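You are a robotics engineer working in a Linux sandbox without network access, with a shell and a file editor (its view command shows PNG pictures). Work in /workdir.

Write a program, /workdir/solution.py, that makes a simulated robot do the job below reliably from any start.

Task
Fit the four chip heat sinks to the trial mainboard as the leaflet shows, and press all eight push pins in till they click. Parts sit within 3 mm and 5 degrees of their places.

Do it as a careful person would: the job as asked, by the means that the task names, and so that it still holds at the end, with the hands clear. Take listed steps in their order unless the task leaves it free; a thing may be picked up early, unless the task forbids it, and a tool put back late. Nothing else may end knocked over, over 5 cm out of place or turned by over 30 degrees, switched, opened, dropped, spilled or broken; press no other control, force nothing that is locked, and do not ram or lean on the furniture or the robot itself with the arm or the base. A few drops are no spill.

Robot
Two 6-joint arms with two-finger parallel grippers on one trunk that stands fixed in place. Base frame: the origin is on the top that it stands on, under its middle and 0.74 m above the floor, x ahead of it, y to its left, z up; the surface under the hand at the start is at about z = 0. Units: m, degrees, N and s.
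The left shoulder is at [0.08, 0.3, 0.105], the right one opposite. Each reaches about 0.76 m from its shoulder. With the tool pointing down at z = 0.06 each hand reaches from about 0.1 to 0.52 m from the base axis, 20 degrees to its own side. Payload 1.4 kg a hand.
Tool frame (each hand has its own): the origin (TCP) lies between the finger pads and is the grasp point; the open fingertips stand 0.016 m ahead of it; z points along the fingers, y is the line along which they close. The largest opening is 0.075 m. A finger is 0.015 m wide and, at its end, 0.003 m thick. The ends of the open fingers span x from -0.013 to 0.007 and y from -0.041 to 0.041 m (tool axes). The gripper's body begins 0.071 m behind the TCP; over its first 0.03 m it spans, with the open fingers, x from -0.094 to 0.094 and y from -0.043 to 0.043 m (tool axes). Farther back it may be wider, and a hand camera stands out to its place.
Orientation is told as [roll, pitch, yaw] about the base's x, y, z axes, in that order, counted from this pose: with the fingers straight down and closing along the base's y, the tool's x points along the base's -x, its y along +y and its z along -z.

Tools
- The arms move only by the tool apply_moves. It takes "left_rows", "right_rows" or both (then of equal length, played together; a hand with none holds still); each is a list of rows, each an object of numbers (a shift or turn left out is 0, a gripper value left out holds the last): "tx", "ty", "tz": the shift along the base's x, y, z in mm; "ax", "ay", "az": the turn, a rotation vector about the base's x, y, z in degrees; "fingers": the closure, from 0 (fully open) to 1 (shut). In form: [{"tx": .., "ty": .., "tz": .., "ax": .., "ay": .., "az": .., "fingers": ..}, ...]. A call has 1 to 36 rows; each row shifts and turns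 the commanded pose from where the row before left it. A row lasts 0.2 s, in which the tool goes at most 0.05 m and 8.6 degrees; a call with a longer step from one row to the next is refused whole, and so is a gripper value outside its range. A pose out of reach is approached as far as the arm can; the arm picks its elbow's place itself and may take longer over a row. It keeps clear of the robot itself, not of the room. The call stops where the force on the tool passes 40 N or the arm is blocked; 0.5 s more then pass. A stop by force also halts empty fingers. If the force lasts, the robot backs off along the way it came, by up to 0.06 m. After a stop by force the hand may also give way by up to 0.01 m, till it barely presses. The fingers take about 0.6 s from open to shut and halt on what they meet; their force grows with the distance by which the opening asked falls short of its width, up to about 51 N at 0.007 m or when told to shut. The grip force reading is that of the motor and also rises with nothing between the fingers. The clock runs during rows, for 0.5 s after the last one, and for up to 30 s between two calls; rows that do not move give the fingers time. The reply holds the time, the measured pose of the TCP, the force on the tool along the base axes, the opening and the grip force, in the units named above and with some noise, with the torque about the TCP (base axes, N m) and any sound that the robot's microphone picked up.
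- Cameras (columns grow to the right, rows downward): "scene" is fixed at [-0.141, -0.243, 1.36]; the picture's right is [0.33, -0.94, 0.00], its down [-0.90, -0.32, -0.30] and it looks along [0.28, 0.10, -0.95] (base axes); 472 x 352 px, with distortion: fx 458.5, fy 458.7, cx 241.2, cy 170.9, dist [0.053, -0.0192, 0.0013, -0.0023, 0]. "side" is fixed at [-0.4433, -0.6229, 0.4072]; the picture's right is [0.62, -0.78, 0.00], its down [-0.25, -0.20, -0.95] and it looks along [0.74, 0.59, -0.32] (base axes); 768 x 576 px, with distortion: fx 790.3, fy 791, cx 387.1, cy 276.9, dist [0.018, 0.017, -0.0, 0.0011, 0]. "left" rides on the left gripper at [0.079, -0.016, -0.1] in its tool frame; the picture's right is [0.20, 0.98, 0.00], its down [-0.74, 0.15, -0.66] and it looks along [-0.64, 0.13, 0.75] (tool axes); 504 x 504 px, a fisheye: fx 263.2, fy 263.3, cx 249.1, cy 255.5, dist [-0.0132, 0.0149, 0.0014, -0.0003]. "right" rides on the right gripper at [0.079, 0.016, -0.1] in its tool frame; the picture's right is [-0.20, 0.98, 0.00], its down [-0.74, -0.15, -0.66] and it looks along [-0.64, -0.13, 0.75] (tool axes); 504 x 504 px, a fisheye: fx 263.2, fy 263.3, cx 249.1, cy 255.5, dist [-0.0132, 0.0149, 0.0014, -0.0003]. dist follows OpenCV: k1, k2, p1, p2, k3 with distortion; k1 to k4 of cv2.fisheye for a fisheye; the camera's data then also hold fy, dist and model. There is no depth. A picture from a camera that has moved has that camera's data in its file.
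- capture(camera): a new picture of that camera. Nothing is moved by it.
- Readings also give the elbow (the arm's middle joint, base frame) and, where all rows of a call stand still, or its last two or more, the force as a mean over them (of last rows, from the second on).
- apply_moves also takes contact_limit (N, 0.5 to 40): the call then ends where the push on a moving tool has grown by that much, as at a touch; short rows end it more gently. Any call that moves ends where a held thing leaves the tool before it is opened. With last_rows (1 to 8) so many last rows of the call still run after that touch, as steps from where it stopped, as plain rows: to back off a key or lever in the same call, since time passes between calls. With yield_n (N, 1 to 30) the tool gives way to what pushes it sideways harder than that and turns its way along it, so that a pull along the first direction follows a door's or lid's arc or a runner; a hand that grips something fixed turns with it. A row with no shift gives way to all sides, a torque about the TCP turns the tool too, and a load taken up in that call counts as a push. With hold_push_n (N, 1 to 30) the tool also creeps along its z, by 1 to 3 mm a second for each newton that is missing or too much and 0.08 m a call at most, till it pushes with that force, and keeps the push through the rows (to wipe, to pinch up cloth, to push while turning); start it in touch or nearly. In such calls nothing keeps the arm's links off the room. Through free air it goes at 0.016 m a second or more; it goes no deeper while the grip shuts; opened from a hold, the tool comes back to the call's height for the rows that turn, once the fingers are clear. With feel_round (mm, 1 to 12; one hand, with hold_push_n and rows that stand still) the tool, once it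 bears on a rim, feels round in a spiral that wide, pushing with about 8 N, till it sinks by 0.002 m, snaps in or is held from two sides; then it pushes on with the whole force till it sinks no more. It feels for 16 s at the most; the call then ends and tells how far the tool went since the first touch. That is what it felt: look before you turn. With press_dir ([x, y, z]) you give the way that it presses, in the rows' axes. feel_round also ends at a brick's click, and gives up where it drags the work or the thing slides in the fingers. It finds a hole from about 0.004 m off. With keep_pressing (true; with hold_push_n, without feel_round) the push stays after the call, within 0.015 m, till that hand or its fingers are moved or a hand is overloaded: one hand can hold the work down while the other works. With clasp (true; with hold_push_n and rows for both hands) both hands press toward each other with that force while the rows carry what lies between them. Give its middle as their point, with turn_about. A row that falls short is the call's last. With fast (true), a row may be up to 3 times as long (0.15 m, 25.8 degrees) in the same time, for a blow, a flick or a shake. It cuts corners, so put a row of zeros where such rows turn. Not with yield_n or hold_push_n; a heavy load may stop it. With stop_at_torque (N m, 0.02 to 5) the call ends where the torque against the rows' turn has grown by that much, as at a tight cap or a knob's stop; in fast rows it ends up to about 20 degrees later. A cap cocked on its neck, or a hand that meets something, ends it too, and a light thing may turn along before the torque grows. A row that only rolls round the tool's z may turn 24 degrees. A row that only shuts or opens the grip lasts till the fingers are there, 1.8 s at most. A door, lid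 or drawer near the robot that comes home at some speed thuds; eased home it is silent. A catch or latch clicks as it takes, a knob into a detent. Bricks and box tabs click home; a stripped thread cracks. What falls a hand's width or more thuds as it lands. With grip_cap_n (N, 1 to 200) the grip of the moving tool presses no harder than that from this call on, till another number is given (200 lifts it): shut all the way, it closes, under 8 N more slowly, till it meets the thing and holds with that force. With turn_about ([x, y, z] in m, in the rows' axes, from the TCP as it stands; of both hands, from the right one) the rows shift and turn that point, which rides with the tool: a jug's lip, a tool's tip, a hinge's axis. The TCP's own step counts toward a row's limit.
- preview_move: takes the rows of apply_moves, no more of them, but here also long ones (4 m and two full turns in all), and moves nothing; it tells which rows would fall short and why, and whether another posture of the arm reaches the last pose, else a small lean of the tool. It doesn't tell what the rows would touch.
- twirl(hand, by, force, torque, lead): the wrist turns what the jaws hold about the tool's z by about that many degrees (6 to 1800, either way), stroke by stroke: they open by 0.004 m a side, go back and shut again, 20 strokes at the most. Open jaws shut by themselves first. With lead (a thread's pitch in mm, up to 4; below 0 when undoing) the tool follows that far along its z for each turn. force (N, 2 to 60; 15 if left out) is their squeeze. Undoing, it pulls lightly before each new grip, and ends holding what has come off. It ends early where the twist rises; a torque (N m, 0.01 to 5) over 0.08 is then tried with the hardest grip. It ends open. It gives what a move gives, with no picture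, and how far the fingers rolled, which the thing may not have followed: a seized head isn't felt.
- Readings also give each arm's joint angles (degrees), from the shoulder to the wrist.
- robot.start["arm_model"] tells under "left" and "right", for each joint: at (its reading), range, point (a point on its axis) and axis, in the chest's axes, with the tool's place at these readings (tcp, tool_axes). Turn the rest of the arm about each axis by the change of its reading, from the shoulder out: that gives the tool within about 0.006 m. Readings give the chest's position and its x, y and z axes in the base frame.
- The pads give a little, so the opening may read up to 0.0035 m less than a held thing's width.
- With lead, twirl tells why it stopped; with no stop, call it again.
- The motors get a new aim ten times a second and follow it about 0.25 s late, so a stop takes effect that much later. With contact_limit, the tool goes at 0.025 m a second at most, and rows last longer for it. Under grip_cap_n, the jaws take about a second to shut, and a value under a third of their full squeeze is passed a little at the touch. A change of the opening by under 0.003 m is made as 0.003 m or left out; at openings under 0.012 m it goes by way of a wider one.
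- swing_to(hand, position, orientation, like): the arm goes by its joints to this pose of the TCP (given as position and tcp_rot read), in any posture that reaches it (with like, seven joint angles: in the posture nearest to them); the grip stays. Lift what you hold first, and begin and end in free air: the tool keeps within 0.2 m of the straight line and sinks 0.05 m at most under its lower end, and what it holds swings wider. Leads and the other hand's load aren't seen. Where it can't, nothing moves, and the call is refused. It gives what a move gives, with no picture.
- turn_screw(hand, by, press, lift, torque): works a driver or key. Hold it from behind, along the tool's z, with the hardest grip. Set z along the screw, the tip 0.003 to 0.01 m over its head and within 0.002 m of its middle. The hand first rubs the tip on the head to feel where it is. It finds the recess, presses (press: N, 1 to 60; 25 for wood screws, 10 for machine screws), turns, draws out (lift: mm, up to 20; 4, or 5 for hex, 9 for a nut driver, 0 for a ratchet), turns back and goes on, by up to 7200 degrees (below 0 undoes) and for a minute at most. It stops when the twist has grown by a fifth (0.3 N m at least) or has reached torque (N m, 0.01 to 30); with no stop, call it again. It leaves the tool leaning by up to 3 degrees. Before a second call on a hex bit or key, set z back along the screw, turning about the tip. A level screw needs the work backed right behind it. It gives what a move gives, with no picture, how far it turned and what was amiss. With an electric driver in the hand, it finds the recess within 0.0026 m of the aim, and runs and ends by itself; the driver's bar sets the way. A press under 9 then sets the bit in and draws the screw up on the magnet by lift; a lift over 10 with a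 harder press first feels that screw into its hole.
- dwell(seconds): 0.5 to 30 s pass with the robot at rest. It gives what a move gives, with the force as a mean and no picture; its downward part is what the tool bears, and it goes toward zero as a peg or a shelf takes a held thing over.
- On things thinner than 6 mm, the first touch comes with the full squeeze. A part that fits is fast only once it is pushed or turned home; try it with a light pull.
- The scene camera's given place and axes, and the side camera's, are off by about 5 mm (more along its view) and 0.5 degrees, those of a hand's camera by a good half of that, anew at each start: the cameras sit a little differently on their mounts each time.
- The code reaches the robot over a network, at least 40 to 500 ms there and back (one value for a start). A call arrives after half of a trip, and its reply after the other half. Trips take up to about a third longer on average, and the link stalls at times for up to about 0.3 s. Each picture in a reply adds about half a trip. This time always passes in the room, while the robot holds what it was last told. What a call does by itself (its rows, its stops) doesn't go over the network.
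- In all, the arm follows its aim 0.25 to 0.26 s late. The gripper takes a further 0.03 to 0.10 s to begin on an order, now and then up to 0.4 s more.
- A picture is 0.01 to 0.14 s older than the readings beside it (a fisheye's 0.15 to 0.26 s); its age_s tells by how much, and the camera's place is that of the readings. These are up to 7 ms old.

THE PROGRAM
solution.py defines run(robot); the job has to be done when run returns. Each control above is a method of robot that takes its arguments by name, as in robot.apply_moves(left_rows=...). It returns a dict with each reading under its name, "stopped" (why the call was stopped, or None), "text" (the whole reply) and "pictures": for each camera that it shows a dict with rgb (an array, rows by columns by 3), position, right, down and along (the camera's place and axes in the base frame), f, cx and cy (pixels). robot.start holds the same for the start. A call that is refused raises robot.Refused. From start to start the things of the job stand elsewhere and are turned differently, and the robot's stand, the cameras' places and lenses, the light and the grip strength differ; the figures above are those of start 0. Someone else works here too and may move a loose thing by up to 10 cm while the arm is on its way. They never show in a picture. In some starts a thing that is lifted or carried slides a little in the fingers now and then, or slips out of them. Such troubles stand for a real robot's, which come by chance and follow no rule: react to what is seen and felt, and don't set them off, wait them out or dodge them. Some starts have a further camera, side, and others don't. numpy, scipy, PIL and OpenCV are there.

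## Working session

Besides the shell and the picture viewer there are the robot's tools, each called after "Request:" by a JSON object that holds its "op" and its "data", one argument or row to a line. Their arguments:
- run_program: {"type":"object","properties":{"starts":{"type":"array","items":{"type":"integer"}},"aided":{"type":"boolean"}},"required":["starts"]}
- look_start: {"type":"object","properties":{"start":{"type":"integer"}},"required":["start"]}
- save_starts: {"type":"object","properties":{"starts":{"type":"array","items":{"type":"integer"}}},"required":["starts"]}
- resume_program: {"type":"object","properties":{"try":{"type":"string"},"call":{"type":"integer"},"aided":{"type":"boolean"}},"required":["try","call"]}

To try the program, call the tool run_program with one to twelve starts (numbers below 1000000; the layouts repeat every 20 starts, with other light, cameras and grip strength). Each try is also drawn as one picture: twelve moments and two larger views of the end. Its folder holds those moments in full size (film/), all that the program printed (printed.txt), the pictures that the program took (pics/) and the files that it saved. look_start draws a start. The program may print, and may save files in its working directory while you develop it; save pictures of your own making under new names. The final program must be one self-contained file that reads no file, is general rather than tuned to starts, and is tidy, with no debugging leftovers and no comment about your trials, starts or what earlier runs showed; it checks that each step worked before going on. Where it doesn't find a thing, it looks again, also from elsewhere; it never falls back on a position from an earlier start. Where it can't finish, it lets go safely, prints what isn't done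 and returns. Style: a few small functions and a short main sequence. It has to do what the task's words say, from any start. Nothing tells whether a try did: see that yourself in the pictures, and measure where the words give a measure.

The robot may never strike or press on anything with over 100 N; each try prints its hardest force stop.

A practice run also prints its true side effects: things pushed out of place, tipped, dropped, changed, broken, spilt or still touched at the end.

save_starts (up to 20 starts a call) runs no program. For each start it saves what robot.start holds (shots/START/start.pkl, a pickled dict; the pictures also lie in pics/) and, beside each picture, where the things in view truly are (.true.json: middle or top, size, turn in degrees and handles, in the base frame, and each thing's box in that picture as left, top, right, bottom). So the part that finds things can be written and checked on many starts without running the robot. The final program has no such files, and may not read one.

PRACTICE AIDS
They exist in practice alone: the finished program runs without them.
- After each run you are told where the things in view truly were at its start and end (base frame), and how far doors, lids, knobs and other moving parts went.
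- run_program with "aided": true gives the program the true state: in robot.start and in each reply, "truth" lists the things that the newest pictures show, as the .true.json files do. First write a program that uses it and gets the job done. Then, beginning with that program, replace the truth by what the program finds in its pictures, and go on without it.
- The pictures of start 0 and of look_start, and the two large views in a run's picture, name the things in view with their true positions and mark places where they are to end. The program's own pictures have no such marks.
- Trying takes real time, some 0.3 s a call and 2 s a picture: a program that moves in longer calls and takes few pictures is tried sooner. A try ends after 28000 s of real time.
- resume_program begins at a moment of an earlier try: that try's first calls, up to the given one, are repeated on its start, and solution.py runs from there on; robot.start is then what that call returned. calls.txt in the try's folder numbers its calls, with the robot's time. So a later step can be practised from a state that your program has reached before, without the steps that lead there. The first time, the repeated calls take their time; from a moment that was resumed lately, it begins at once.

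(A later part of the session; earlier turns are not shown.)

View /workdir/runs/085_start120/film.png

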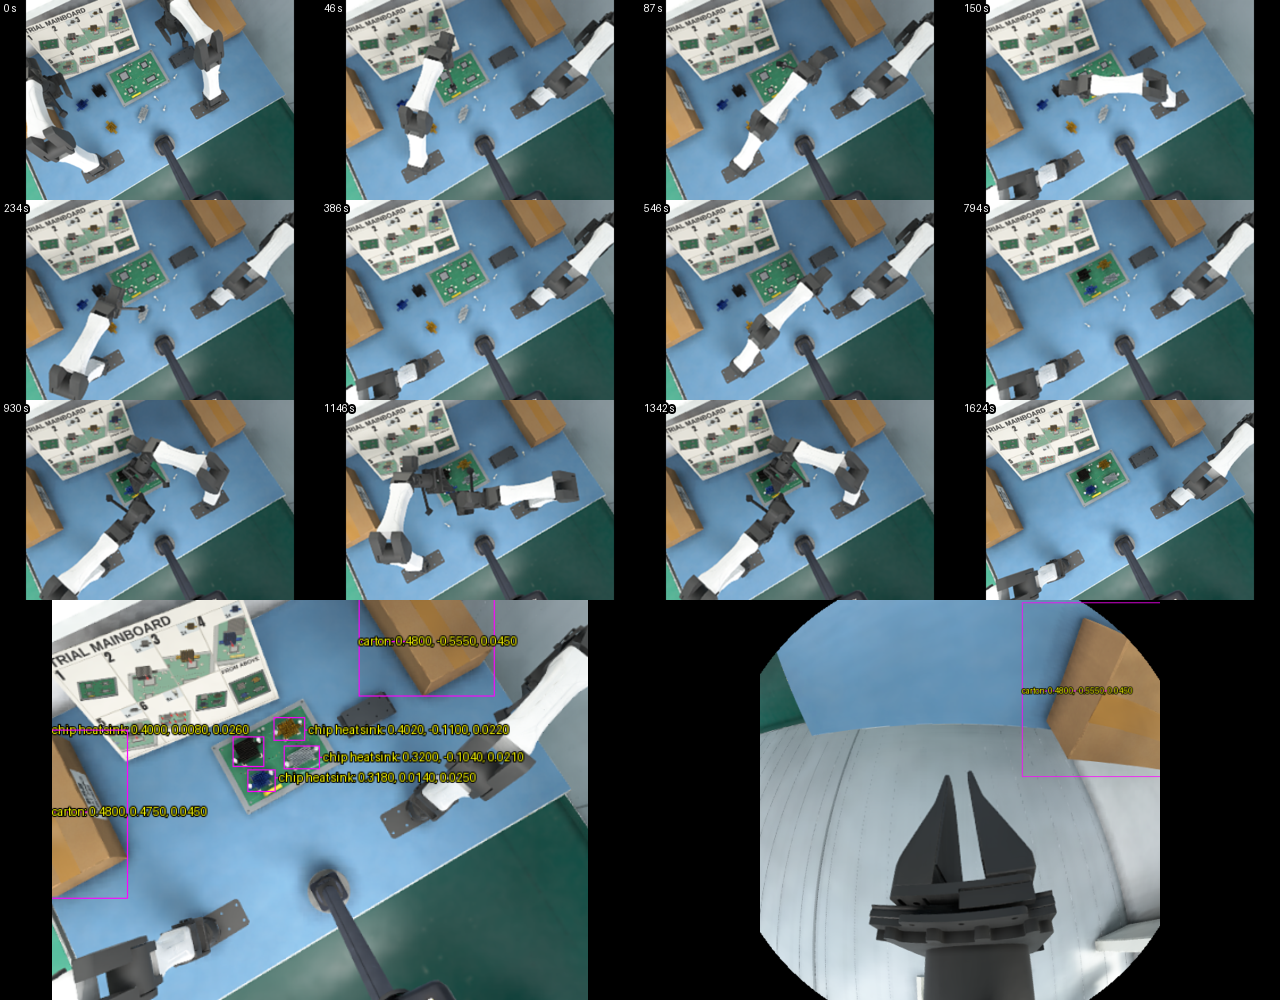

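```bash
cd /workdir; ls runs/085_start120 runs/085_start120/film; ls runs/085_start120/pics | tail -8; cat runs/085_start120/printed.txt
```

```text
runs/085_start120:
calls.txt
film
film.png
pics
printed.txt
solution.py

runs/085_start120/film:
00_0s.png
01_46s.png
02_87s.png
03_150s.png
04_234s.png
05_386s.png
06_546s.png
07_794s.png
08_930s.png
09_1146s.png
10_1342s.png
11_1624s.png
792_right.json
792_right.png
806_right.json
806_right.png
834_right.json
834_right.png
838_right.json
838_right.png
All four sinks are seated and all eight pins have clicked.
```

```bash
cd /workdir && python - <<'EOF'
import cv2, numpy as np, glob
im=cv2.imread('runs/085_start120/film/11_1624s.png'); print(im.shape)
h,w=im.shape[:2]; c=im[int(h*0.22):int(h*0.56),int(w*0.28):int(w*0.56)]
a=cv2.resize(c,None,fx=560/c.shape[0],fy=560/c.shape[0],interpolation=cv2.INTER_CUBIC)
fs=sorted(glob.glob('runs/085_start120/pics/*.png'))[-1]
b=cv2.resize(cv2.imread(fs),(560,560)); print(fs)
cv2.imwrite('/tmp/m.png',np.hstack([a,b]))
EOF
```

```text
(400, 640, 3)
runs/085_start120/pics/838_right.png
```

View /tmp/m.png

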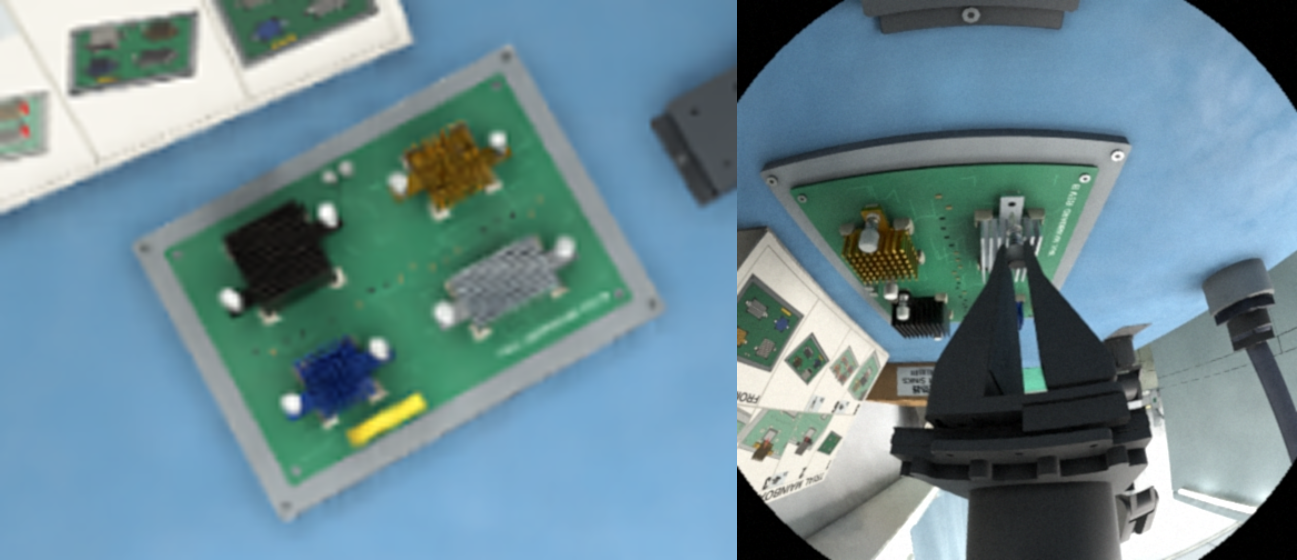

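Request:
{"op": "run_program", "data": {
  "starts": [124,125,126,127,128,129]
}}

```text
start 124: the program ran to its end; ended at 1115 s after 597 calls; force stops 0; side effects: none; picture: runs/086_start124/film.png
truly, at the start (base frame, m): chip heat sink middle [0.288, 0.386, 0.013], turned 11.0 degrees; chip heat sink middle [0.459, 0.434, 0.009], turned 40.0 degrees; chip heat sink middle [0.121, 0.43, 0.012], turned 137.0 degrees; chip heat sink middle [0.145, 0.236, 0.008], turned -101.0 degrees; push pin middle [0.299, -0.193, 0.005], turned -110.0 degrees; push pin middle [0.359, -0.085, 0.004], turned -16.0 degrees; push pin middle [0.118, -0.095, 0.004], turned -105.0 degrees; push pin middle [0.292, 0.012, 0.01], turned -97.0 degrees; push pin middle [0.432, 0.038, 0.004], turned -136.0 degrees; push pin middle [0.129, 0.103, 0.004], turned -31.0 degrees; push pin middle [0.099, 0.019, 0.004], turned -144.0 degrees; push pin middle [0.145, 0.033, 0.004], turned 53.0 degrees; carton middle [0.43, -0.355, 0.045], turned 0.0 degrees; trial mainboard leaflet middle [0.563, 0.06, 0.133], turned -91.0 degrees; carton middle [0.43, 0.675, 0.045], turned 0.0 degrees; carton middle [0.557, -0.45, 0.51], turned -90.0 degrees
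truly, at the end (base frame, m): chip heat sink middle [0.35, 0.208, 0.026], turned -90.0 degrees; chip heat sink middle [0.352, 0.09, 0.022], turned -90.0 degrees; chip heat sink middle [0.268, 0.214, 0.025], turned 90.0 degrees; chip heat sink middle [0.13, 0.313, 0.008], turned -100.0 degrees; push pin middle [0.299, -0.193, 0.005], turned -110.0 degrees; push pin middle [0.359, -0.085, 0.004], turned -16.0 degrees; push pin middle [0.118, -0.095, 0.004], turned -105.0 degrees; push pin middle [0.195, -0.038, 0.004], turned 123.0 degrees; push pin middle [0.432, 0.038, 0.004], turned -136.0 degrees; push pin middle [0.129, 0.103, 0.004], turned -31.0 degrees; push pin middle [0.099, 0.019, 0.004], turned -144.0 degrees; push pin middle [0.145, 0.033, 0.004], turned 53.0 degrees; carton middle [0.43, 0.675, 0.045], turned 0.0 degrees; carton middle [0.43, -0.355, 0.045], turned 0.0 degrees
Trouble: the silver part is no longer where it was
Trouble: the silver part cannot be taken where it lies
Trouble: the silver part cannot be taken where it lies
Trouble: the silver part cannot be taken where it lies
Trouble: the silver part cannot be taken where it lies
Trouble: the silver part cannot be taken where it lies
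Trouble: the silver part cannot be taken where it lies
Trouble: the silver part cannot be taken where it lies
Not fitted: the silver sink, 8 of the pins

start 125: the program ran to its end; ended at 1541 s after 840 calls; force stops 0; side effects: none; picture: runs/086_start125/film.png
truly, at the start (base frame, m): chip heat sink middle [0.463, 0.314, 0.013], turned -93.0 degrees; chip heat sink middle [0.143, 0.298, 0.009], turned -86.0 degrees; chip heat sink middle [0.171, 0.19, 0.012], turned 5.0 degrees; chip heat sink middle [0.336, 0.291, 0.008], turned 175.0 degrees; push pin middle [0.192, 0.072, 0.004], turned -168.0 degrees; push pin middle [0.257, -0.114, 0.004], turned -158.0 degrees; push pin middle [0.491, -0.099, 0.004], turned -17.0 degrees; push pin middle [0.431, -0.159, 0.004], turned -86.0 degrees; push pin middle [0.46, 0.185, 0.011], turned 92.0 degrees; push pin middle [0.269, -0.178, 0.004], turned -64.0 degrees; push pin middle [0.138, -0.109, 0.004], turned 6.0 degrees; push pin middle [0.482, 0.012, 0.004], turned 98.0 degrees; carton middle [0.48, -0.405, 0.045], turned 0.0 degrees; trial mainboard leaflet middle [0.625, 0.194, 0.133], turned -91.0 degrees; carton middle [0.48, 0.625, 0.045], turned 0.0 degrees
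truly, at the end (base frame, m): chip heat sink middle [0.4, 0.158, 0.026], turned 90.0 degrees; chip heat sink middle [0.402, 0.04, 0.022], turned -90.0 degrees; chip heat sink middle [0.318, 0.164, 0.025], turned -89.0 degrees; chip heat sink middle [0.32, 0.046, 0.021], turned 90.0 degrees; push pin middle [0.391, 0.196, 0.021], turned 75.0 degrees; push pin middle [0.409, 0.12, 0.021], turned -108.0 degrees; push pin middle [0.32, 0.004, 0.021], turned -166.0 degrees; push pin middle [0.32, 0.088, 0.021], turned 149.0 degrees; push pin middle [0.32, 0.133, 0.021], turned -103.0 degrees; push pin middle [0.406, 0.073, 0.021], turned 152.0 degrees; push pin middle [0.316, 0.195, 0.021], turned 106.0 degrees; push pin middle [0.398, 0.007, 0.021], turned -100.0 degrees; carton middle [0.48, 0.625, 0.045], turned 0.0 degrees; carton middle [0.48, -0.405, 0.045], turned 0.0 degrees
All four sinks are seated and all eight pins have clicked.

start 126: the program ran to its end; ended at 1381 s after 778 calls; force stops 0; side effects: none; picture: runs/086_start126/film.png
truly, at the start (base frame, m): chip heat sink middle [0.123, 0.435, 0.013], turned 131.0 degrees; chip heat sink middle [0.353, 0.571, 0.009], turned -85.0 degrees; chip heat sink middle [0.277, 0.459, 0.012], turned 117.0 degrees; chip heat sink middle [0.185, 0.226, 0.008], turned -111.0 degrees; push pin middle [0.117, -0.025, 0.004], turned 28.0 degrees; push pin middle [0.179, 0.001, 0.004], turned 158.0 degrees; push pin middle [0.563, 0.073, 0.004], turned -10.0 degrees; push pin middle [0.244, 0.176, 0.004], turned -23.0 degrees; push pin middle [0.439, -0.09, 0.004], turned 158.0 degrees; push pin middle [0.357, 0.075, 0.005], turned 41.0 degrees; push pin middle [0.252, 0.04, 0.004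], turned 26.0 degrees; push pin middle [0.381, 0.013, 0.004], turned 80.0 degrees; carton middle [0.48, -0.255, 0.045], turned 0.0 degrees; trial mainboard leaflet middle [0.587, 0.364, 0.133], turned -80.0 degrees
truly, at the end (base frame, m): chip heat sink middle [0.4, 0.308, 0.026], turned 90.0 degrees; chip heat sink middle [0.402, 0.19, 0.022], turned -90.0 degrees; chip heat sink middle [0.318, 0.314, 0.025], turned 90.0 degrees; chip heat sink middle [0.32, 0.196, 0.021], turned -90.0 degrees; push pin middle [0.32, 0.283, 0.022], turned -82.0 degrees; push pin middle [0.409, 0.27, 0.021], turned -107.0 degrees; push pin middle [0.406, 0.223, 0.021], turned 45.0 degrees; push pin middle [0.316, 0.345, 0.021], turned -38.0 degrees; push pin middle [0.398, 0.157, 0.021], turned -83.0 degrees; push pin middle [0.32, 0.154, 0.021], turned -173.0 degrees; push pin middle [0.391, 0.346, 0.021], turned 113.0 degrees; push pin middle [0.32, 0.238, 0.021], turned 82.0 degrees; carton middle [0.48, 0.775, 0.045], turned 0.0 degrees
All four sinks are seated and all eight pins have clicked.

start 127: the program ran to its end; ended at 1481 s after 795 calls; force stops 0; side effects: none; picture: runs/086_start127/film.png
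truly, at the start (base frame, m): chip heat sink middle [0.372, 0.296, 0.013], turned 70.0 degrees; chip heat sink middle [0.273, 0.45, 0.009], turned 172.0 degrees; chip heat sink middle [0.17, 0.261, 0.012], turned 58.0 degrees; chip heat sink middle [0.292, 0.318, 0.008], turned 79.0 degrees; push pin middle [0.403, 0.094, 0.011], turned 161.0 degrees; push pin middle [0.171, 0.152, 0.004], turned 125.0 degrees; push pin middle [0.149, -0.248, 0.004], turned -107.0 degrees; push pin middle [0.324, -0.044, 0.007], turned -114.0 degrees; push pin middle [0.361, -0.285, 0.004], turned -43.0 degrees; push pin middle [0.147, -0.076, 0.004], turned -88.0 degrees; push pin middle [0.387, -0.143, 0.004], turned -127.0 degrees; push pin middle [0.114, -0.146, 0.004], turned -133.0 degrees; carton middle [0.43, -0.405, 0.045], turned 0.0 degrees; trial mainboard leaflet middle [0.55, 0.062, 0.133], turned -87.0 degrees; carton middle [0.43, 0.625, 0.045], turned 0.0 degrees
truly, at the end (base frame, m): chip heat sink middle [0.35, 0.158, 0.026], turned -90.0 degrees; chip heat sink middle [0.352, 0.04, 0.022], turned 90.0 degrees; chip heat sink middle [0.268, 0.164, 0.025], turned -90.0 degrees; chip heat sink middle [0.27, 0.046, 0.021], turned -90.0 degrees; push pin middle [0.341, 0.196, 0.021], turned 74.0 degrees; push pin middle [0.266, 0.195, 0.021], turned 67.0 degrees; push pin middle [0.27, 0.004, 0.021], turned -135.0 degrees; push pin middle [0.27, 0.133, 0.021], turned -82.0 degrees; push pin middle [0.356, 0.073, 0.021], turned 173.0 degrees; push pin middle [0.348, 0.007, 0.021], turned -105.0 degrees; push pin middle [0.359, 0.12, 0.021], turned -75.0 degrees; push pin middle [0.27, 0.088, 0.021], turned 150.0 degrees; carton middle [0.43, 0.625, 0.045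], turned 0.0 degrees; carton middle [0.43, -0.405, 0.045], turned 0.0 degrees; carton middle [0.43, 0.855, 0.045], turned 0.0 degrees
All four sinks are seated and all eight pins have clicked.

start 128: the program ran to its end; ended at 1962 s after 871 calls; force stops 0; side effects: none; picture: runs/086_start128/film.png
truly, at the start (base frame, m): chip heat sink middle [0.165, 0.216, 0.013], turned 109.0 degrees; chip heat sink middle [0.481, 0.31, 0.009], turned -52.0 degrees; chip heat sink middle [0.397, 0.141, 0.012], turned -156.0 degrees; chip heat sink middle [0.343, 0.242, 0.008], turned -135.0 degrees; push pin middle [0.372, 0.044, 0.015], turned 147.0 degrees; push pin middle [0.474, -0.251, 0.004], turned 48.0 degrees; push pin middle [0.227, -0.219, 0.004], turned -21.0 degrees; push pin middle [0.174, -0.391, 0.004], turned 23.0 degrees; push pin middle [0.505, -0.072, 0.004], turned -19.0 degrees; push pin middle [0.198, -0.099, 0.004], turned -105.0 degrees; push pin middle [0.484, -0.205, 0.004], turned 9.0 degrees; push pin middle [0.452, -0.374, 0.004], turned -47.0 degrees; carton middle [0.48, 0.475, 0.045], turned 0.0 degrees; carton middle [0.48, -0.555, 0.045], turned 0.0 degrees; trial mainboard leaflet middle [0.631, -0.038, 0.133], turned -89.0 degrees; carton middle [0.48, 0.705, 0.045], turned 0.0 degrees
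truly, at the end (base frame, m): chip heat sink middle [0.4, 0.008, 0.026], turned 90.0 degrees; chip heat sink middle [0.402, -0.11, 0.022], turned -90.0 degrees; chip heat sink middle [0.318, 0.014, 0.025], turned -90.0 degrees; chip heat sink middle [0.32, -0.104, 0.021], turned 90.0 degrees; push pin middle [0.32, -0.017, 0.021], turned 90.0 degrees; push pin middle [0.32, -0.062, 0.021], turned 143.0 degrees; push pin middle [0.409, -0.03, 0.021], turned -76.0 degrees; push pin middle [0.398, -0.143, 0.021], turned -75.0 degrees; push pin middle [0.32, -0.146, 0.021], turned -97.0 degrees; push pin middle [0.391, 0.046, 0.021], turned 157.0 degrees; push pin middle [0.316, 0.045, 0.021], turned 150.0 degrees; push pin middle [0.406, -0.077, 0.021], turned 113.0 degrees; carton middle [0.48, -0.555, 0.045], turned 0.0 degrees; carton middle [0.48, 0.475, 0.045], turned 0.0 degrees; carton middle [0.48, 0.705, 0.045], turned 0.0 degrees
Trouble: the gold part is no longer where it was
All four sinks are seated and all eight pins have clicked.

start 129: the program ran to its end; ended at 1546 s after 782 calls; force stops 0; side effects: none; picture: runs/086_start129/film.png
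truly, at the start (base frame, m): chip heat sink middle [0.439, 0.178, 0.013], turned -44.0 degrees; chip heat sink middle [0.212, 0.334, 0.009], turned 43.0 degrees; chip heat sink middle [0.565, 0.359, 0.012], turned 135.0 degrees; chip heat sink middle [0.317, 0.216, 0.008], turned 34.0 degrees; push pin middle [0.481, -0.092, 0.004], turned -17.0 degrees; push pin middle [0.183, -0.328, 0.004], turned 96.0 degrees; push pin middle [0.259, -0.142, 0.004], turned 33.0 degrees; push pin middle [0.444, -0.214, 0.004], turned 142.0 degrees; push pin middle [0.213, -0.276, 0.004], turned -97.0 degrees; push pin middle [0.256, -0.397, 0.004], turned 125.0 degrees; push pin middle [0.302, -0.158, 0.004], turned -54.0 degrees; push pin middle [0.436, -0.142, 0.007], turned -58.0 degrees; carton middle [0.48, -0.505, 0.045], turned 0.0 degrees; carton middle [0.48, 0.525, 0.045], turned 0.0 degrees; trial mainboard leaflet middle [0.62, -0.06, 0.133], turned -93.0 degrees
truly, at the end (base frame, m): chip heat sink middle [0.4, 0.058, 0.026], turned -90.0 degrees; chip heat sink middle [0.402, -0.06, 0.022], turned -89.0 degrees; chip heat sink middle [0.318, 0.064, 0.025], turned 90.0 degrees; chip heat sink middle [0.32, -0.054, 0.021], turned -90.0 degrees; push pin middle [0.32, 0.033, 0.021], turned -75.0 degrees; push pin middle [0.316, 0.095, 0.021], turned 149.0 degrees; push pin middle [0.406, -0.027, 0.021], turned 72.0 degrees; push pin middle [0.32, -0.012, 0.021], turned 120.0 degrees; push pin middle [0.409, 0.02, 0.021], turned -76.0 degrees; push pin middle [0.32, -0.096, 0.021], turned -74.0 degrees; push pin middle [0.398, -0.093, 0.021], turned -110.0 degrees; push pin middle [0.391, 0.096, 0.021], turned 68.0 degrees; carton middle [0.48, 0.525, 0.045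], turned 0.0 degrees; carton middle [0.48, -0.505, 0.045], turned 0.0 degrees; carton middle [0.48, 0.755, 0.045], turned 0.0 degrees
Trouble: the right arm was stopped on its way
All four sinks are seated and all eight pins have clicked.
```

View /workdir/runs/086_start124/film.png

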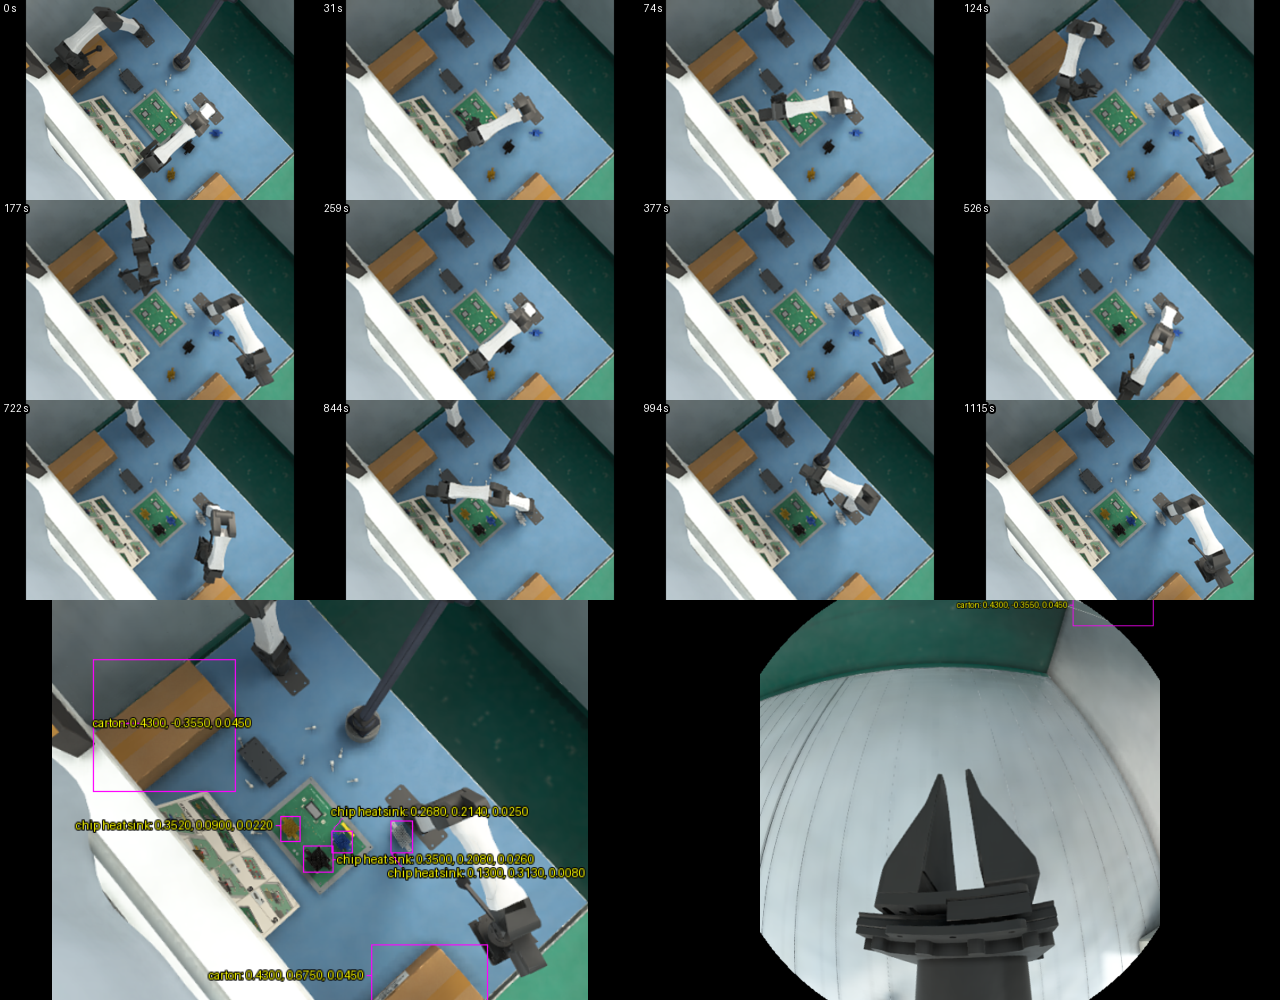

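```bash
cd /workdir; cat runs/086_start129/printed.txt; ls runs/086_start129; head -5 runs/086_start129/calls.txt; awk '{print $4}' runs/086_start129/calls.txt | sort | uniq -c; grep -v -E "^[0-9]+ [0-9.]+ s [a-z_]+$" runs/086_start129/calls.txt | head; cat dev/tap.py; cat dev/exp.py; cat dev/sol_log.py
```

```text
Trouble: the right arm was stopped on its way
All four sinks are seated and all eight pins have clicked.
calls.txt
film
film.png
pics
printed.txt
solution.py
1 3.0 s apply_moves
2 4.0 s swing_to
3 6.9 s apply_moves
4 7.8 s swing_to
5 8.0 s capture
    538 apply_moves
     96 capture
     17 preview_move
    131 swing_to
import pickle, time, numpy as np
np.set_printoptions(precision=2,suppress=True,linewidth=170)
class Tap:
    """Wraps the robot; keeps the truth and counts calls."""
    def __init__(s,robot):
        s.robot=robot; s.start=robot.start; s.Refused=robot.Refused; s.n=0; s.truth=[]; s.log=open('tap.txt','w'); s.t0=time.time()
        s.note(robot.start)
    def note(s,r):
        t=r.get('truth')
        if t is not None:
            s.last=t['things'] if isinstance(t,dict) else t; s.truth.append((s.n,s.last))
    def __getattr__(s,name):
        def call(**k):
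            r=getattr(s.robot,name)(**k); s.n+=1; s.note(r)
            extra=[l for l in r.get('text','').split('\n') if l and not any(l.startswith(a) for a in ('left_','right_','chest','clock')) and 'joints allow' not in l]
            h='left' if 'left_rows' in k else 'right'
            print(s.n,name,{a:(len(b) if a.endswith('rows') and isinstance(b,list) else b) for a,b in k.items()},r.get('stopped'),r.get(h+'_position'),r.get(h+'_force'),r.get(h+'_finger_gap'),r.get(h+'_grasp_force'),extra if name!='capture' else '',file=s.log,flush=True)
            return r
        return call
def dump(name,bench,**more):
    for k in more.values():
        if isinstance(k,list):
            for v in k:
                if hasattr(v,'open'): v.open=np.packbits(v.open,axis=1)
    keep=[bench.robot]+[a.robot for a in bench.arms]
    bench.robot=None
    for a in bench.arms: a.robot=None
    vs=[v for k in more.values() if isinstance(k,list) for v in k if hasattr(v,'rgb')]; rg=[v.rgb for v in vs]
    for v in vs: v.rgb=None
    for v,_,_ in bench.sightings: v.rgb=v.rgb
    pickle.dump(dict(bench=bench,**more),open(name,'wb'))
    for v,r in zip(vs,rg): v.rgb=r; v.open=np.unpackbits(v.open,axis=1,count=r.shape[1])
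    bench.robot=keep[0]
    for a in bench.arms: a.robot=keep[0]
def load(name):
    import cv2
    d=pickle.load(open(name,'rb'))
    for k in d.values():
        if isinstance(k,list):
            for v in k:
                if hasattr(v,'rgb'): v.rgb=cv2.GaussianBlur(v.lens['rgb'].astype(np.float32),(0,0),0.6); v.open=np.unpackbits(v.open,axis=1,count=v.rgb.shape[1])
    return d
import sys; sys.path+=['/workdir/dev','/workdir']
from lib import *; from tap import *
def fresh(b):
    for a in b.arms: a.load=getattr(a,'load',None)
    for t in b.things:
        if t.kind!='pin': t.__dict__.update(Sink(t.kind,t.place).__dict__|{k:v for k,v in t.__dict__.items() if k in ('done',)})
    return b
def resume(robot,f):
    robot=Tap(robot); d=load(f); b=fresh(d['bench']); b.robot=robot
    for a in b.arms: a.robot=robot
    return robot,b,d
def tr(robot,name,near):
    c=[x for x in robot.last if name in x['name']]
    if not c: return None
    x=min(c,key=lambda x:norm(np.array(x['centre'])-near)); return x['centre'],x['yaw'],x['tilt']
import copy, glob, json, lib
REC=[]
def record(b,robot):
    """Notes what was known at each look, so that the views can be made again offline."""
    look=Arm.look
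    def noted(arm):
        v=look(arm); f=sys._getframe(1)
        names=[]
        while f and len(names)<3: names.append(f.f_code.co_name); f=f.f_back
        thing=sys._getframe(1).f_locals.get('thing')
        r=dict(n=robot.n,by=names,lens={k:x for k,x in v.lens.items() if k!='rgb'},place=v.place,gap=v.gap,hand=arm.hand,mount=arm.mount,tool=arm.tool,q=arm.q,
               load=copy.copy(arm.load),thing=copy.copy(thing),things=[copy.copy(t) for t in b.things],board=b.board,truth=robot.__dict__.get('last'))
        pickle.dump(r,open('rec.pkl','ab')); return v
    Arm.look=noted
class FakeArm: pass
def views_of(run,by=None):
    casts={'left':[],'right':[]}; rs=[]; f=open(run+'/rec.pkl','rb')
    try:
        while True: rs.append(pickle.load(f))
    except EOFError: pass
    fs=sorted(glob.glob(run+'/pics/*_left.png')+glob.glob(run+'/pics/*_right.png'),key=lambda s:int(s.split('/')[-1].split('_')[0]))[-len(rs):]
    for r,name in zip(rs,fs):
        if by and not set(by.split())&set(r['by']): continue
        assert r['hand'] in name
        v=View(dict(r['lens'],rgb=cv2.imread(name)[...,::-1].copy()),casts[r['hand']],r['place']); v.gap=r['gap']; v.arm=a=FakeArm(); v.r=r; v.name=name
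        a.mount,a.tool,a.hand,a.load,a.gap=r['mount'],r['tool'],r['hand'],r['load'],r['gap']
        yield v
def true_alpha(robot,a):
    c=tr(robot,'pin',a.tool[:3,3]); al=np.radians(np.arange(-10,100,0.5)); e=abs(np.arccos(-(a.tool@spin(np.outer(al,Y)))[:,2,2])/DEG-c[2])
    return [round(x/DEG) for k,x in enumerate(al[1:-1],1) if e[k]<min(e[k-1],e[k+1])]
def words(r): return [l for l in r['text'].split('\n') if l and not any(l.startswith(a) for a in ('left_','right_','chest','clock')) and 'joints allow' not in l]
import sys; sys.path.insert(0,'/workdir/dev')
import whole
def run(robot): whole.go(robot)
```

```bash
cd /workdir && cp dev/sol_whole.py solution.py
```

```text
(no output)
```

Request:
{"op": "run_program", "data": {
  "starts": [124,129],
  "aided": true
}}

```text
start 124: the program ran to its end; ended at 2040 s after 986 calls; force stops 0; side effects: none; picture: runs/087_start124/film.png
truly, at the start (base frame, m): chip heat sink middle [0.288, 0.386, 0.013], turned 11.0 degrees; chip heat sink middle [0.459, 0.434, 0.009], turned 40.0 degrees; chip heat sink middle [0.121, 0.43, 0.012], turned 137.0 degrees; chip heat sink middle [0.145, 0.236, 0.008], turned -101.0 degrees; push pin middle [0.299, -0.193, 0.005], turned -110.0 degrees; push pin middle [0.359, -0.085, 0.004], turned -16.0 degrees; push pin middle [0.118, -0.095, 0.004], turned -105.0 degrees; push pin middle [0.292, 0.012, 0.01], turned -97.0 degrees; push pin middle [0.432, 0.038, 0.004], turned -136.0 degrees; push pin middle [0.129, 0.103, 0.004], turned -31.0 degrees; push pin middle [0.099, 0.019, 0.004], turned -144.0 degrees; push pin middle [0.145, 0.033, 0.004], turned 53.0 degrees; carton middle [0.43, -0.355, 0.045], turned 0.0 degrees; trial mainboard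 leaflet middle [0.563, 0.06, 0.133], turned -91.0 degrees; carton middle [0.43, 0.675, 0.045], turned 0.0 degrees; carton middle [0.557, -0.45, 0.51], turned -90.0 degrees
truly, at the end (base frame, m): chip heat sink middle [0.35, 0.208, 0.026], turned -90.0 degrees; chip heat sink middle [0.352, 0.09, 0.022], turned -90.0 degrees; chip heat sink middle [0.268, 0.214, 0.025], turned 90.0 degrees; chip heat sink middle [0.27, 0.096, 0.021], turned -90.0 degrees; push pin middle [0.27, 0.138, 0.021], turned 89.0 degrees; push pin middle [0.359, 0.17, 0.021], turned -75.0 degrees; push pin middle [0.348, 0.057, 0.021], turned -97.0 degrees; push pin middle [0.341, 0.246, 0.021], turned 105.0 degrees; push pin middle [0.27, 0.054, 0.021], turned -23.0 degrees; push pin middle [0.27, 0.183, 0.021], turned -46.0 degrees; push pin middle [0.356, 0.123, 0.021], turned 74.0 degrees; push pin middle [0.266, 0.245, 0.021], turned 135.0 degrees; carton middle [0.43, 0.675, 0.045], turned 0.0 degrees; carton middle [0.43, -0.355, 0.045], turned 0.0 degrees
1 troubles; All four sinks are seated and all eight pins have clicked.

start 129: the program ran to its end; ended at 1484 s after 774 calls; force stops 0; side effects: none; picture: runs/087_start129/film.png
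truly, at the start (base frame, m): chip heat sink middle [0.439, 0.178, 0.013], turned -44.0 degrees; chip heat sink middle [0.212, 0.334, 0.009], turned 43.0 degrees; chip heat sink middle [0.565, 0.359, 0.012], turned 135.0 degrees; chip heat sink middle [0.317, 0.216, 0.008], turned 34.0 degrees; push pin middle [0.481, -0.092, 0.004], turned -17.0 degrees; push pin middle [0.183, -0.328, 0.004], turned 96.0 degrees; push pin middle [0.259, -0.142, 0.004], turned 33.0 degrees; push pin middle [0.444, -0.214, 0.004], turned 142.0 degrees; push pin middle [0.213, -0.276, 0.004], turned -97.0 degrees; push pin middle [0.256, -0.397, 0.004], turned 125.0 degrees; push pin middle [0.302, -0.158, 0.004], turned -54.0 degrees; push pin middle [0.436, -0.142, 0.007], turned -58.0 degrees; carton middle [0.48, -0.505, 0.045], turned 0.0 degrees; carton middle [0.48, 0.525, 0.045], turned 0.0 degrees; trial mainboard leaflet middle [0.62, -0.06, 0.133], turned -93.0 degrees
truly, at the end (base frame, m): chip heat sink middle [0.4, 0.058, 0.026], turned -90.0 degrees; chip heat sink middle [0.402, -0.06, 0.022], turned -90.0 degrees; chip heat sink middle [0.318, 0.064, 0.025], turned 90.0 degrees; chip heat sink middle [0.32, -0.054, 0.021], turned -90.0 degrees; push pin middle [0.398, -0.093, 0.021], turned -66.0 degrees; push pin middle [0.316, 0.095, 0.021], turned 150.0 degrees; push pin middle [0.406, -0.027, 0.021], turned 91.0 degrees; push pin middle [0.32, -0.012, 0.021], turned 40.0 degrees; push pin middle [0.409, 0.02, 0.021], turned -76.0 degrees; push pin middle [0.32, -0.096, 0.021], turned 143.0 degrees; push pin middle [0.391, 0.096, 0.021], turned 158.0 degrees; carton middle [0.48, 0.525, 0.045], turned 0.0 degrees; carton middle [0.48, -0.505, 0.045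], turned 0.0 degrees; carton middle [0.48, 0.755, 0.045], turned 0.0 degrees
0 troubles; All four sinks are seated and all eight pins have clicked.
```

```bash
cd /workdir; grep -n -A28 "fit_sink silver" runs/087_start124/log.txt | grep -v anchor | cut -c1-170 | head -70; grep -n "cut short" runs/087_start129/log.txt; diff <(cut -d' ' -f1,4 runs/086_start129/calls.txt) <(cut -d' ' -f1,4 runs/087_start129/calls.txt) | head -10
```

```text
82:== fit_sink silver call 436 cpu 108
83-  barred 2.029
84-  barred 1.96
85-  barred 1.808
86-  barred 1.604
87-  barred 1.422
88-  barred 1.401
89-  barred 1.377
90-  barred 1.353
91-  barred 1.251
92-  barred 1.202
93-  barred 0.943
94-  barred 1.945
95-  barred 1.907
96-  barred 1.892
97-  barred 1.73
98-  barred 1.63
99-pick silver left 120 1.583 [140.21 232.54  -0.09]
100-  spot 0.756 0.524 [ 0.48 -0.58  0.74  0.05 -0.1   0.03]
101-  down [-0.15  0.16 -0.74] [-0.4, 0.1, 2.1]
102-  held 0.057 [-2.64  0.   21.6 ]
103-set down 2.992 [275. 350.   0.]
104-  down [0.31 0.82 0.28] [0.1, 0.4, 2.8]
105-pick silver left 78 3.437 [275.16 350.73   0.28]
106-  spot 0.889 0.451 [ 0.06 -1.23  0.37 -0.11 -0.03 -0.18]
107-  down [ 0.16 -0.33 -0.69] [-0.3, 0.4, 1.7]
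108-  held 0.033 [ 0.08 -0.   20.52]
109-seat [-99.     3.41]
110-  in hand 0.833 [-0.26  0.01 -0.99  0.01  0.17 -0.08]
164c164
< 164 capture
---
> 164 preview_move
166,170c166,170
< 166 swing_to
< 167 apply_moves
< 168 apply_moves
< 169 swing_to
< 170 capture
```

View /workdir/runs/086_start129/film.png

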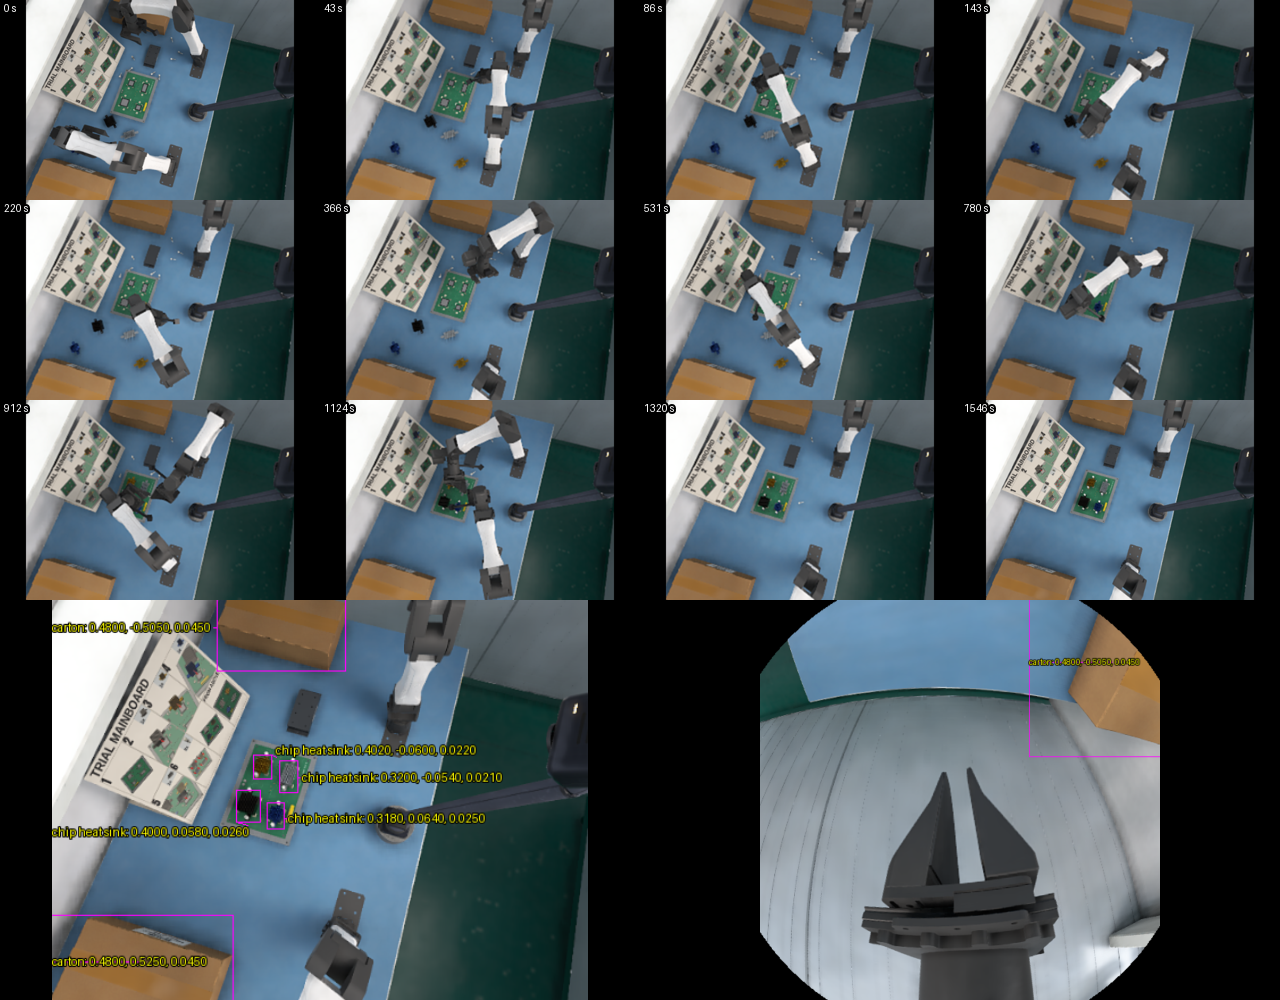

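```bash
cd /workdir && python - <<'EOF'
rows=[l.split() for l in open('runs/086_start129/calls.txt')]
out=[];t0=0
for r in rows:
    t=float(r[1]); c={'apply_moves':'m','swing_to':'S','capture':'C','preview_move':'P'}[r[3]]
    s=c+(str(round(t-t0)) if c=='m' else '')
    if c=='C': s+=f'\n{r[0]}:'
    out.append(s); t0=t
print(' '.join(out))
EOF
```

```text
m3 S m3 S C
5: m3 S m3 S C
10: m2 m5 S C
14: m2 m4 S C
18: m2 m4 S C
22: m2 m4 S C
26: m2 m3 S C
30: m2 m4 S C
34: m2 m4 S C
38: m2 m6 S C
42: m2 m7 S C
46: m2 m4 S C
50: m7 S m7 m4 S C
56: m2 m4 S C
60: m2 m4 S C
64: m2 m4 S C
68: m2 m5 S C
72: m2 m4 S C
76: m2 m4 S C
80: m2 m4 S C
84: m2 m3 S C
88: m2 m4 S C
92: m7 S m18 m2 S C
98: m4 S C
101: m5 S C
104: m3 S C
107: m3 S C
110: m4 S C
113: m3 S C
116: m4 S C
119: m3 S C
122: m6 S C
125: m6 S m2 m3 S C
131: m3 S C
134: m4 S C
137: m4 S C
140: m4 S C
143: m6 S C
146: m4 S C
149: m3 S C
152: m5 S C
155: m4 S C
158: m4 S C
161: m3 S C
164: m5 S m29 m5 S C
170: m2 m4 S C
174: m2 m5 S C
178: m8 m4 S m1 m5 S C
185: m2 m4 S C
189: m2 m4 S C
193: m5 S m14 P m1 m6 S C
201: m2 m1 m1 m1 m1 m2 m1 m2 m5 m2 m5 S m2 m5 S C
217: m6 S m2 m5 S C
223: m8 S C
226: m6 S m10 P m1 m5 S C
234: m2 m1 m1 m2 m2 m2 m3 S C
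243: m3 C
245: m1 m1 m1 m2 m1 m1 m2 C
253: P m1 m6 S C
258: m2 m1 m1 m1 m1 m2 m2 m2 m6 S C
269: m3 C
271: m2 m1 m1 m3 m1 m1 m2 C
279: P m1 m7 S C
284: m2 m2 m1 m2 m5 S C
291: m3 C
293: m2 m1 m1 m2 m1 m1 m2 C
301: P m1 m3 S C
306: m2 m1 m2 m1 m2 m7 S C
314: m3 C
316: m1 m1 m1 m1 m1 m1 m2 m1 m1 m2 C
327: m12 S P m1 m6 S C
334: m2 m1 m1 m1 m2 m1 m2 m5 S m1 m5 S m3 m1 m2 m1 m1 m1 m1 m1 m1 m2 m1 m3 m5 S m4 S C
363: m8 S m2 C
367: m2 m1 m1 m1 m1 m1 m1 m1 m1 m2 m3 m2 m2 m1 m1 m2 m6 P m1 m6 S C
389: m2 m1 m2 m2 m2 m1 m2 m7 S m1 m5 S m3 m1 m2 m2 m1 m2 m1 m1 m1 m2 m1 m3 m5 S m4 S C
418: m5 S m2 C
422: m1 m1 m1 m1 m2 m2 m2 m1 m1 m2 m5 P m1 m5 S C
438: m2 m1 m2 m1 m2 m8 m2 S m1 m5 S m3 m1 m2 m2 m1 m1 m1 m1 m2 m1 m3 m5 S m2 S C
465: m8 S m2 C
469: m1 m1 m1 m2 m2 m2 m2 m1 m1 m2 m4 P m1 m7 S C
485: m2 m1 m1 m2 m1 m2 m5 S m1 m6 S m3 m1 m2 m1 m1 m1 m2 m1 m1 m2 m1 m3 m5 S m3 S C
513: m4 S m2 C
517: m2 m1 m2 m2 m1 m1 m1 m1 m1 m1 m1 m2 m2 m2 m1 m1 m2 m9 S m1 P m1 m8 m2 S C
543: m2 m1 m1 m1 m1 m1 m1 m1 m1 m2 m1 m2 m6 S m2 m5 S m3 m1 m2 m2 m2 m2 m1 m1 m2 m1 m2 m1 m3 m5 S m3 S C
578: m4 S m2 C
582: m1 m1 m1 m2 m2 m2 m2 m1 m1 m2 m8 S m1 P m1 m6 S C
600: m2 m2 m2 m2 m1 m2 m5 S m2 m6 S m3 m1 m2 m1 m2 m2 m1 m2 m2 m1 m3 m5 S m4 S C
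627: m4 S m2 C
631: m1 m1 m2 m2 m2 m2 m1 m1 m2 m3 P P m1 m5 S C
647: m2 m1 m1 m1 m2 m1 m2 m6 S m2 m1 m2 m1 m2 m2 m7 S m1 P m1 m7 S C
670: m2 m1 m2 m1 m2 m7 S m1 m5 S m3 m1 m2 m1 m1 m2 m1 m1 m1 m2 m1 m4 m4 S m3 S C
697: m5 S m2 C
701: m2 m1 m1 m2 m2 m2 m2 m2 m1 m2 m6 S m2 P m2 P m1 m6 S C
721: m2 m2 m1 m2 m9 m1 S m2 m1 m2 m2 m1 m1 m2 m2 P m1 m5 S C
741: m2 m1 m2 m1 m2 m5 S m1 m6 S m3 m1 m2 m1 m2 m1 m2 m1 m2 m1 m3 m5 S m3 S C
767: m4 S m2 C
771: m2 m1 m2 m2 m2 m1 m1 m2 m2 m6 S
```

```bash
cd /workdir && python - <<'EOF'
rows=[l.split() for l in open('runs/086_start124/calls.txt')]
out=[];t0=0
for r in rows:
    t=float(r[1]); c={'apply_moves':'m','swing_to':'S','capture':'C','preview_move':'P'}[r[3]]
    s=c+(str(round(t-t0)) if c=='m' else '')
    if c=='C': s+=f'\n{r[0]}:'
    if int(r[0])>400: out.append(s)
    t0=t
print(' '.join(out))
EOF
cat > solution.py <<'EOF'
def run(robot): print(robot.start['stopped']); print(robot.start['text'][-600:])
EOF
```

```text
m2 m6 S C
404: m2 m8 m2 S C
409: m6 S m2 m3 S C
415: m3 S C
418: m3 S C
421: m4 S C
424: m6 S C
427: m3 S C
430: m4 S C
433: m3 S C
436: m4 S C
439: m7 S C
442: m5 S m2 m3 S C
448: m8 m4 S C
452: m5 S C
455: m3 S C
458: m4 S C
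461: m7 S C
464: m4 S C
467: m4 S C
470: m8 m1 S m10 P P P P P P P P m1 P P P P m2 m3 S C
491: m6 S C
494: m5 S m4 P P P P P P P P m1 P P P P m2 m3 S C
514: m3 S C
517: m5 S C
520: m7 S m5 P P P P P P P P m2 P P P P m2 m3 S C
540: m7 S C
543: m7 S m4 P P P P P P P P m1 P P P P m2 m3 S C
563: m5 S C
566: m5 S m3 m4 S C
572: m2 m5 S C
576: m2 m8 S C
580: m9 m2 S m2 P P P P P P P P m2 P P P P
```

Request:
{"op": "resume_program", "data": {
  "try": "086_start129",
  "call": 210
}}

```text
start 129: the program ran to its end; ended at 446 s after 0 calls; force stops 0; side effects: none; picture: runs/088_start129/film.png
truly, at the start (base frame, m): chip heat sink middle [0.439, 0.178, 0.013], turned -44.0 degrees; chip heat sink middle [0.212, 0.334, 0.009], turned 43.0 degrees; chip heat sink middle [0.565, 0.359, 0.012], turned 135.0 degrees; chip heat sink middle [0.317, 0.216, 0.008], turned 34.0 degrees; push pin middle [0.481, -0.092, 0.004], turned -17.0 degrees; push pin middle [0.183, -0.328, 0.004], turned 96.0 degrees; push pin middle [0.259, -0.142, 0.004], turned 33.0 degrees; push pin middle [0.444, -0.214, 0.004], turned 142.0 degrees; push pin middle [0.213, -0.276, 0.004], turned -97.0 degrees; push pin middle [0.256, -0.397, 0.004], turned 125.0 degrees; push pin middle [0.302, -0.158, 0.004], turned -54.0 degrees; push pin middle [0.436, -0.142, 0.007], turned -58.0 degrees; carton middle [0.48, -0.505, 0.045], turned 0.0 degrees; carton middle [0.48, 0.525, 0.045], turned 0.0 degrees; trial mainboard leaflet middle [0.62, -0.06, 0.133], turned -93.0 degrees
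truly, at the end (base frame, m): chip heat sink middle [0.493, 0.22, 0.013], turned -54.0 degrees; chip heat sink middle [0.212, 0.334, 0.009], turned 43.0 degrees; chip heat sink middle [0.565, 0.359, 0.012], turned 135.0 degrees; chip heat sink middle [0.317, 0.216, 0.008], turned 34.0 degrees; push pin middle [0.481, -0.092, 0.004], turned -17.0 degrees; push pin middle [0.183, -0.328, 0.004], turned 96.0 degrees; push pin middle [0.259, -0.142, 0.004], turned 33.0 degrees; push pin middle [0.444, -0.214, 0.004], turned 142.0 degrees; push pin middle [0.213, -0.276, 0.004], turned -97.0 degrees; push pin middle [0.256, -0.397, 0.004], turned 125.0 degrees; push pin middle [0.302, -0.158, 0.004], turned -54.0 degrees; push pin middle [0.204, 0.004, 0.004], turned 171.0 degrees; carton middle [0.48, 0.525, 0.045], turned 0.0 degrees; carton middle [0.48, 0.755, 0.045], turned 0.0 degrees; trial mainboard leaflet middle [0.62, -0.06, 0.133], turned -93.0 degrees; fin pack middle [0.285, 0.975, 0.01], turned -90.0 degrees
stopped in row 14 (right hand): the held thing left the tool; the commanded pose is now the measured one
 -0.8]
left_elbow: [0.0649, 0.318, 0.369]
right_position: [0.2197, -0.0023, 0.0496]
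right_tcp_rot: [0.8, 1.3, 61.2]
right_force: [-0.4, -2.6, 0.1]
right_ft_torque: [0.04, 0.01, 0.06]
right_finger_gap: 0.0
right_grasp_force: 41.4
right_joint angles: [61.4, 27.1, 0.0, 88.3, 65.9, 89.2, 0.1]
right_elbow: [0.1269, -0.177, 0.34]
right joints allow a turn about the tool's z of: [120.0, -120.0]
chest position: [-0.0001, 0.0001, 0.105]
chest axes: [[1.0, 0.0, 0.0], [0.0, 1.0, 0.0], [0.0, 0.0, 1.0]]
stopped in row 14 (right hand): the held thing left the tool; the commanded pose is now the measured one
```

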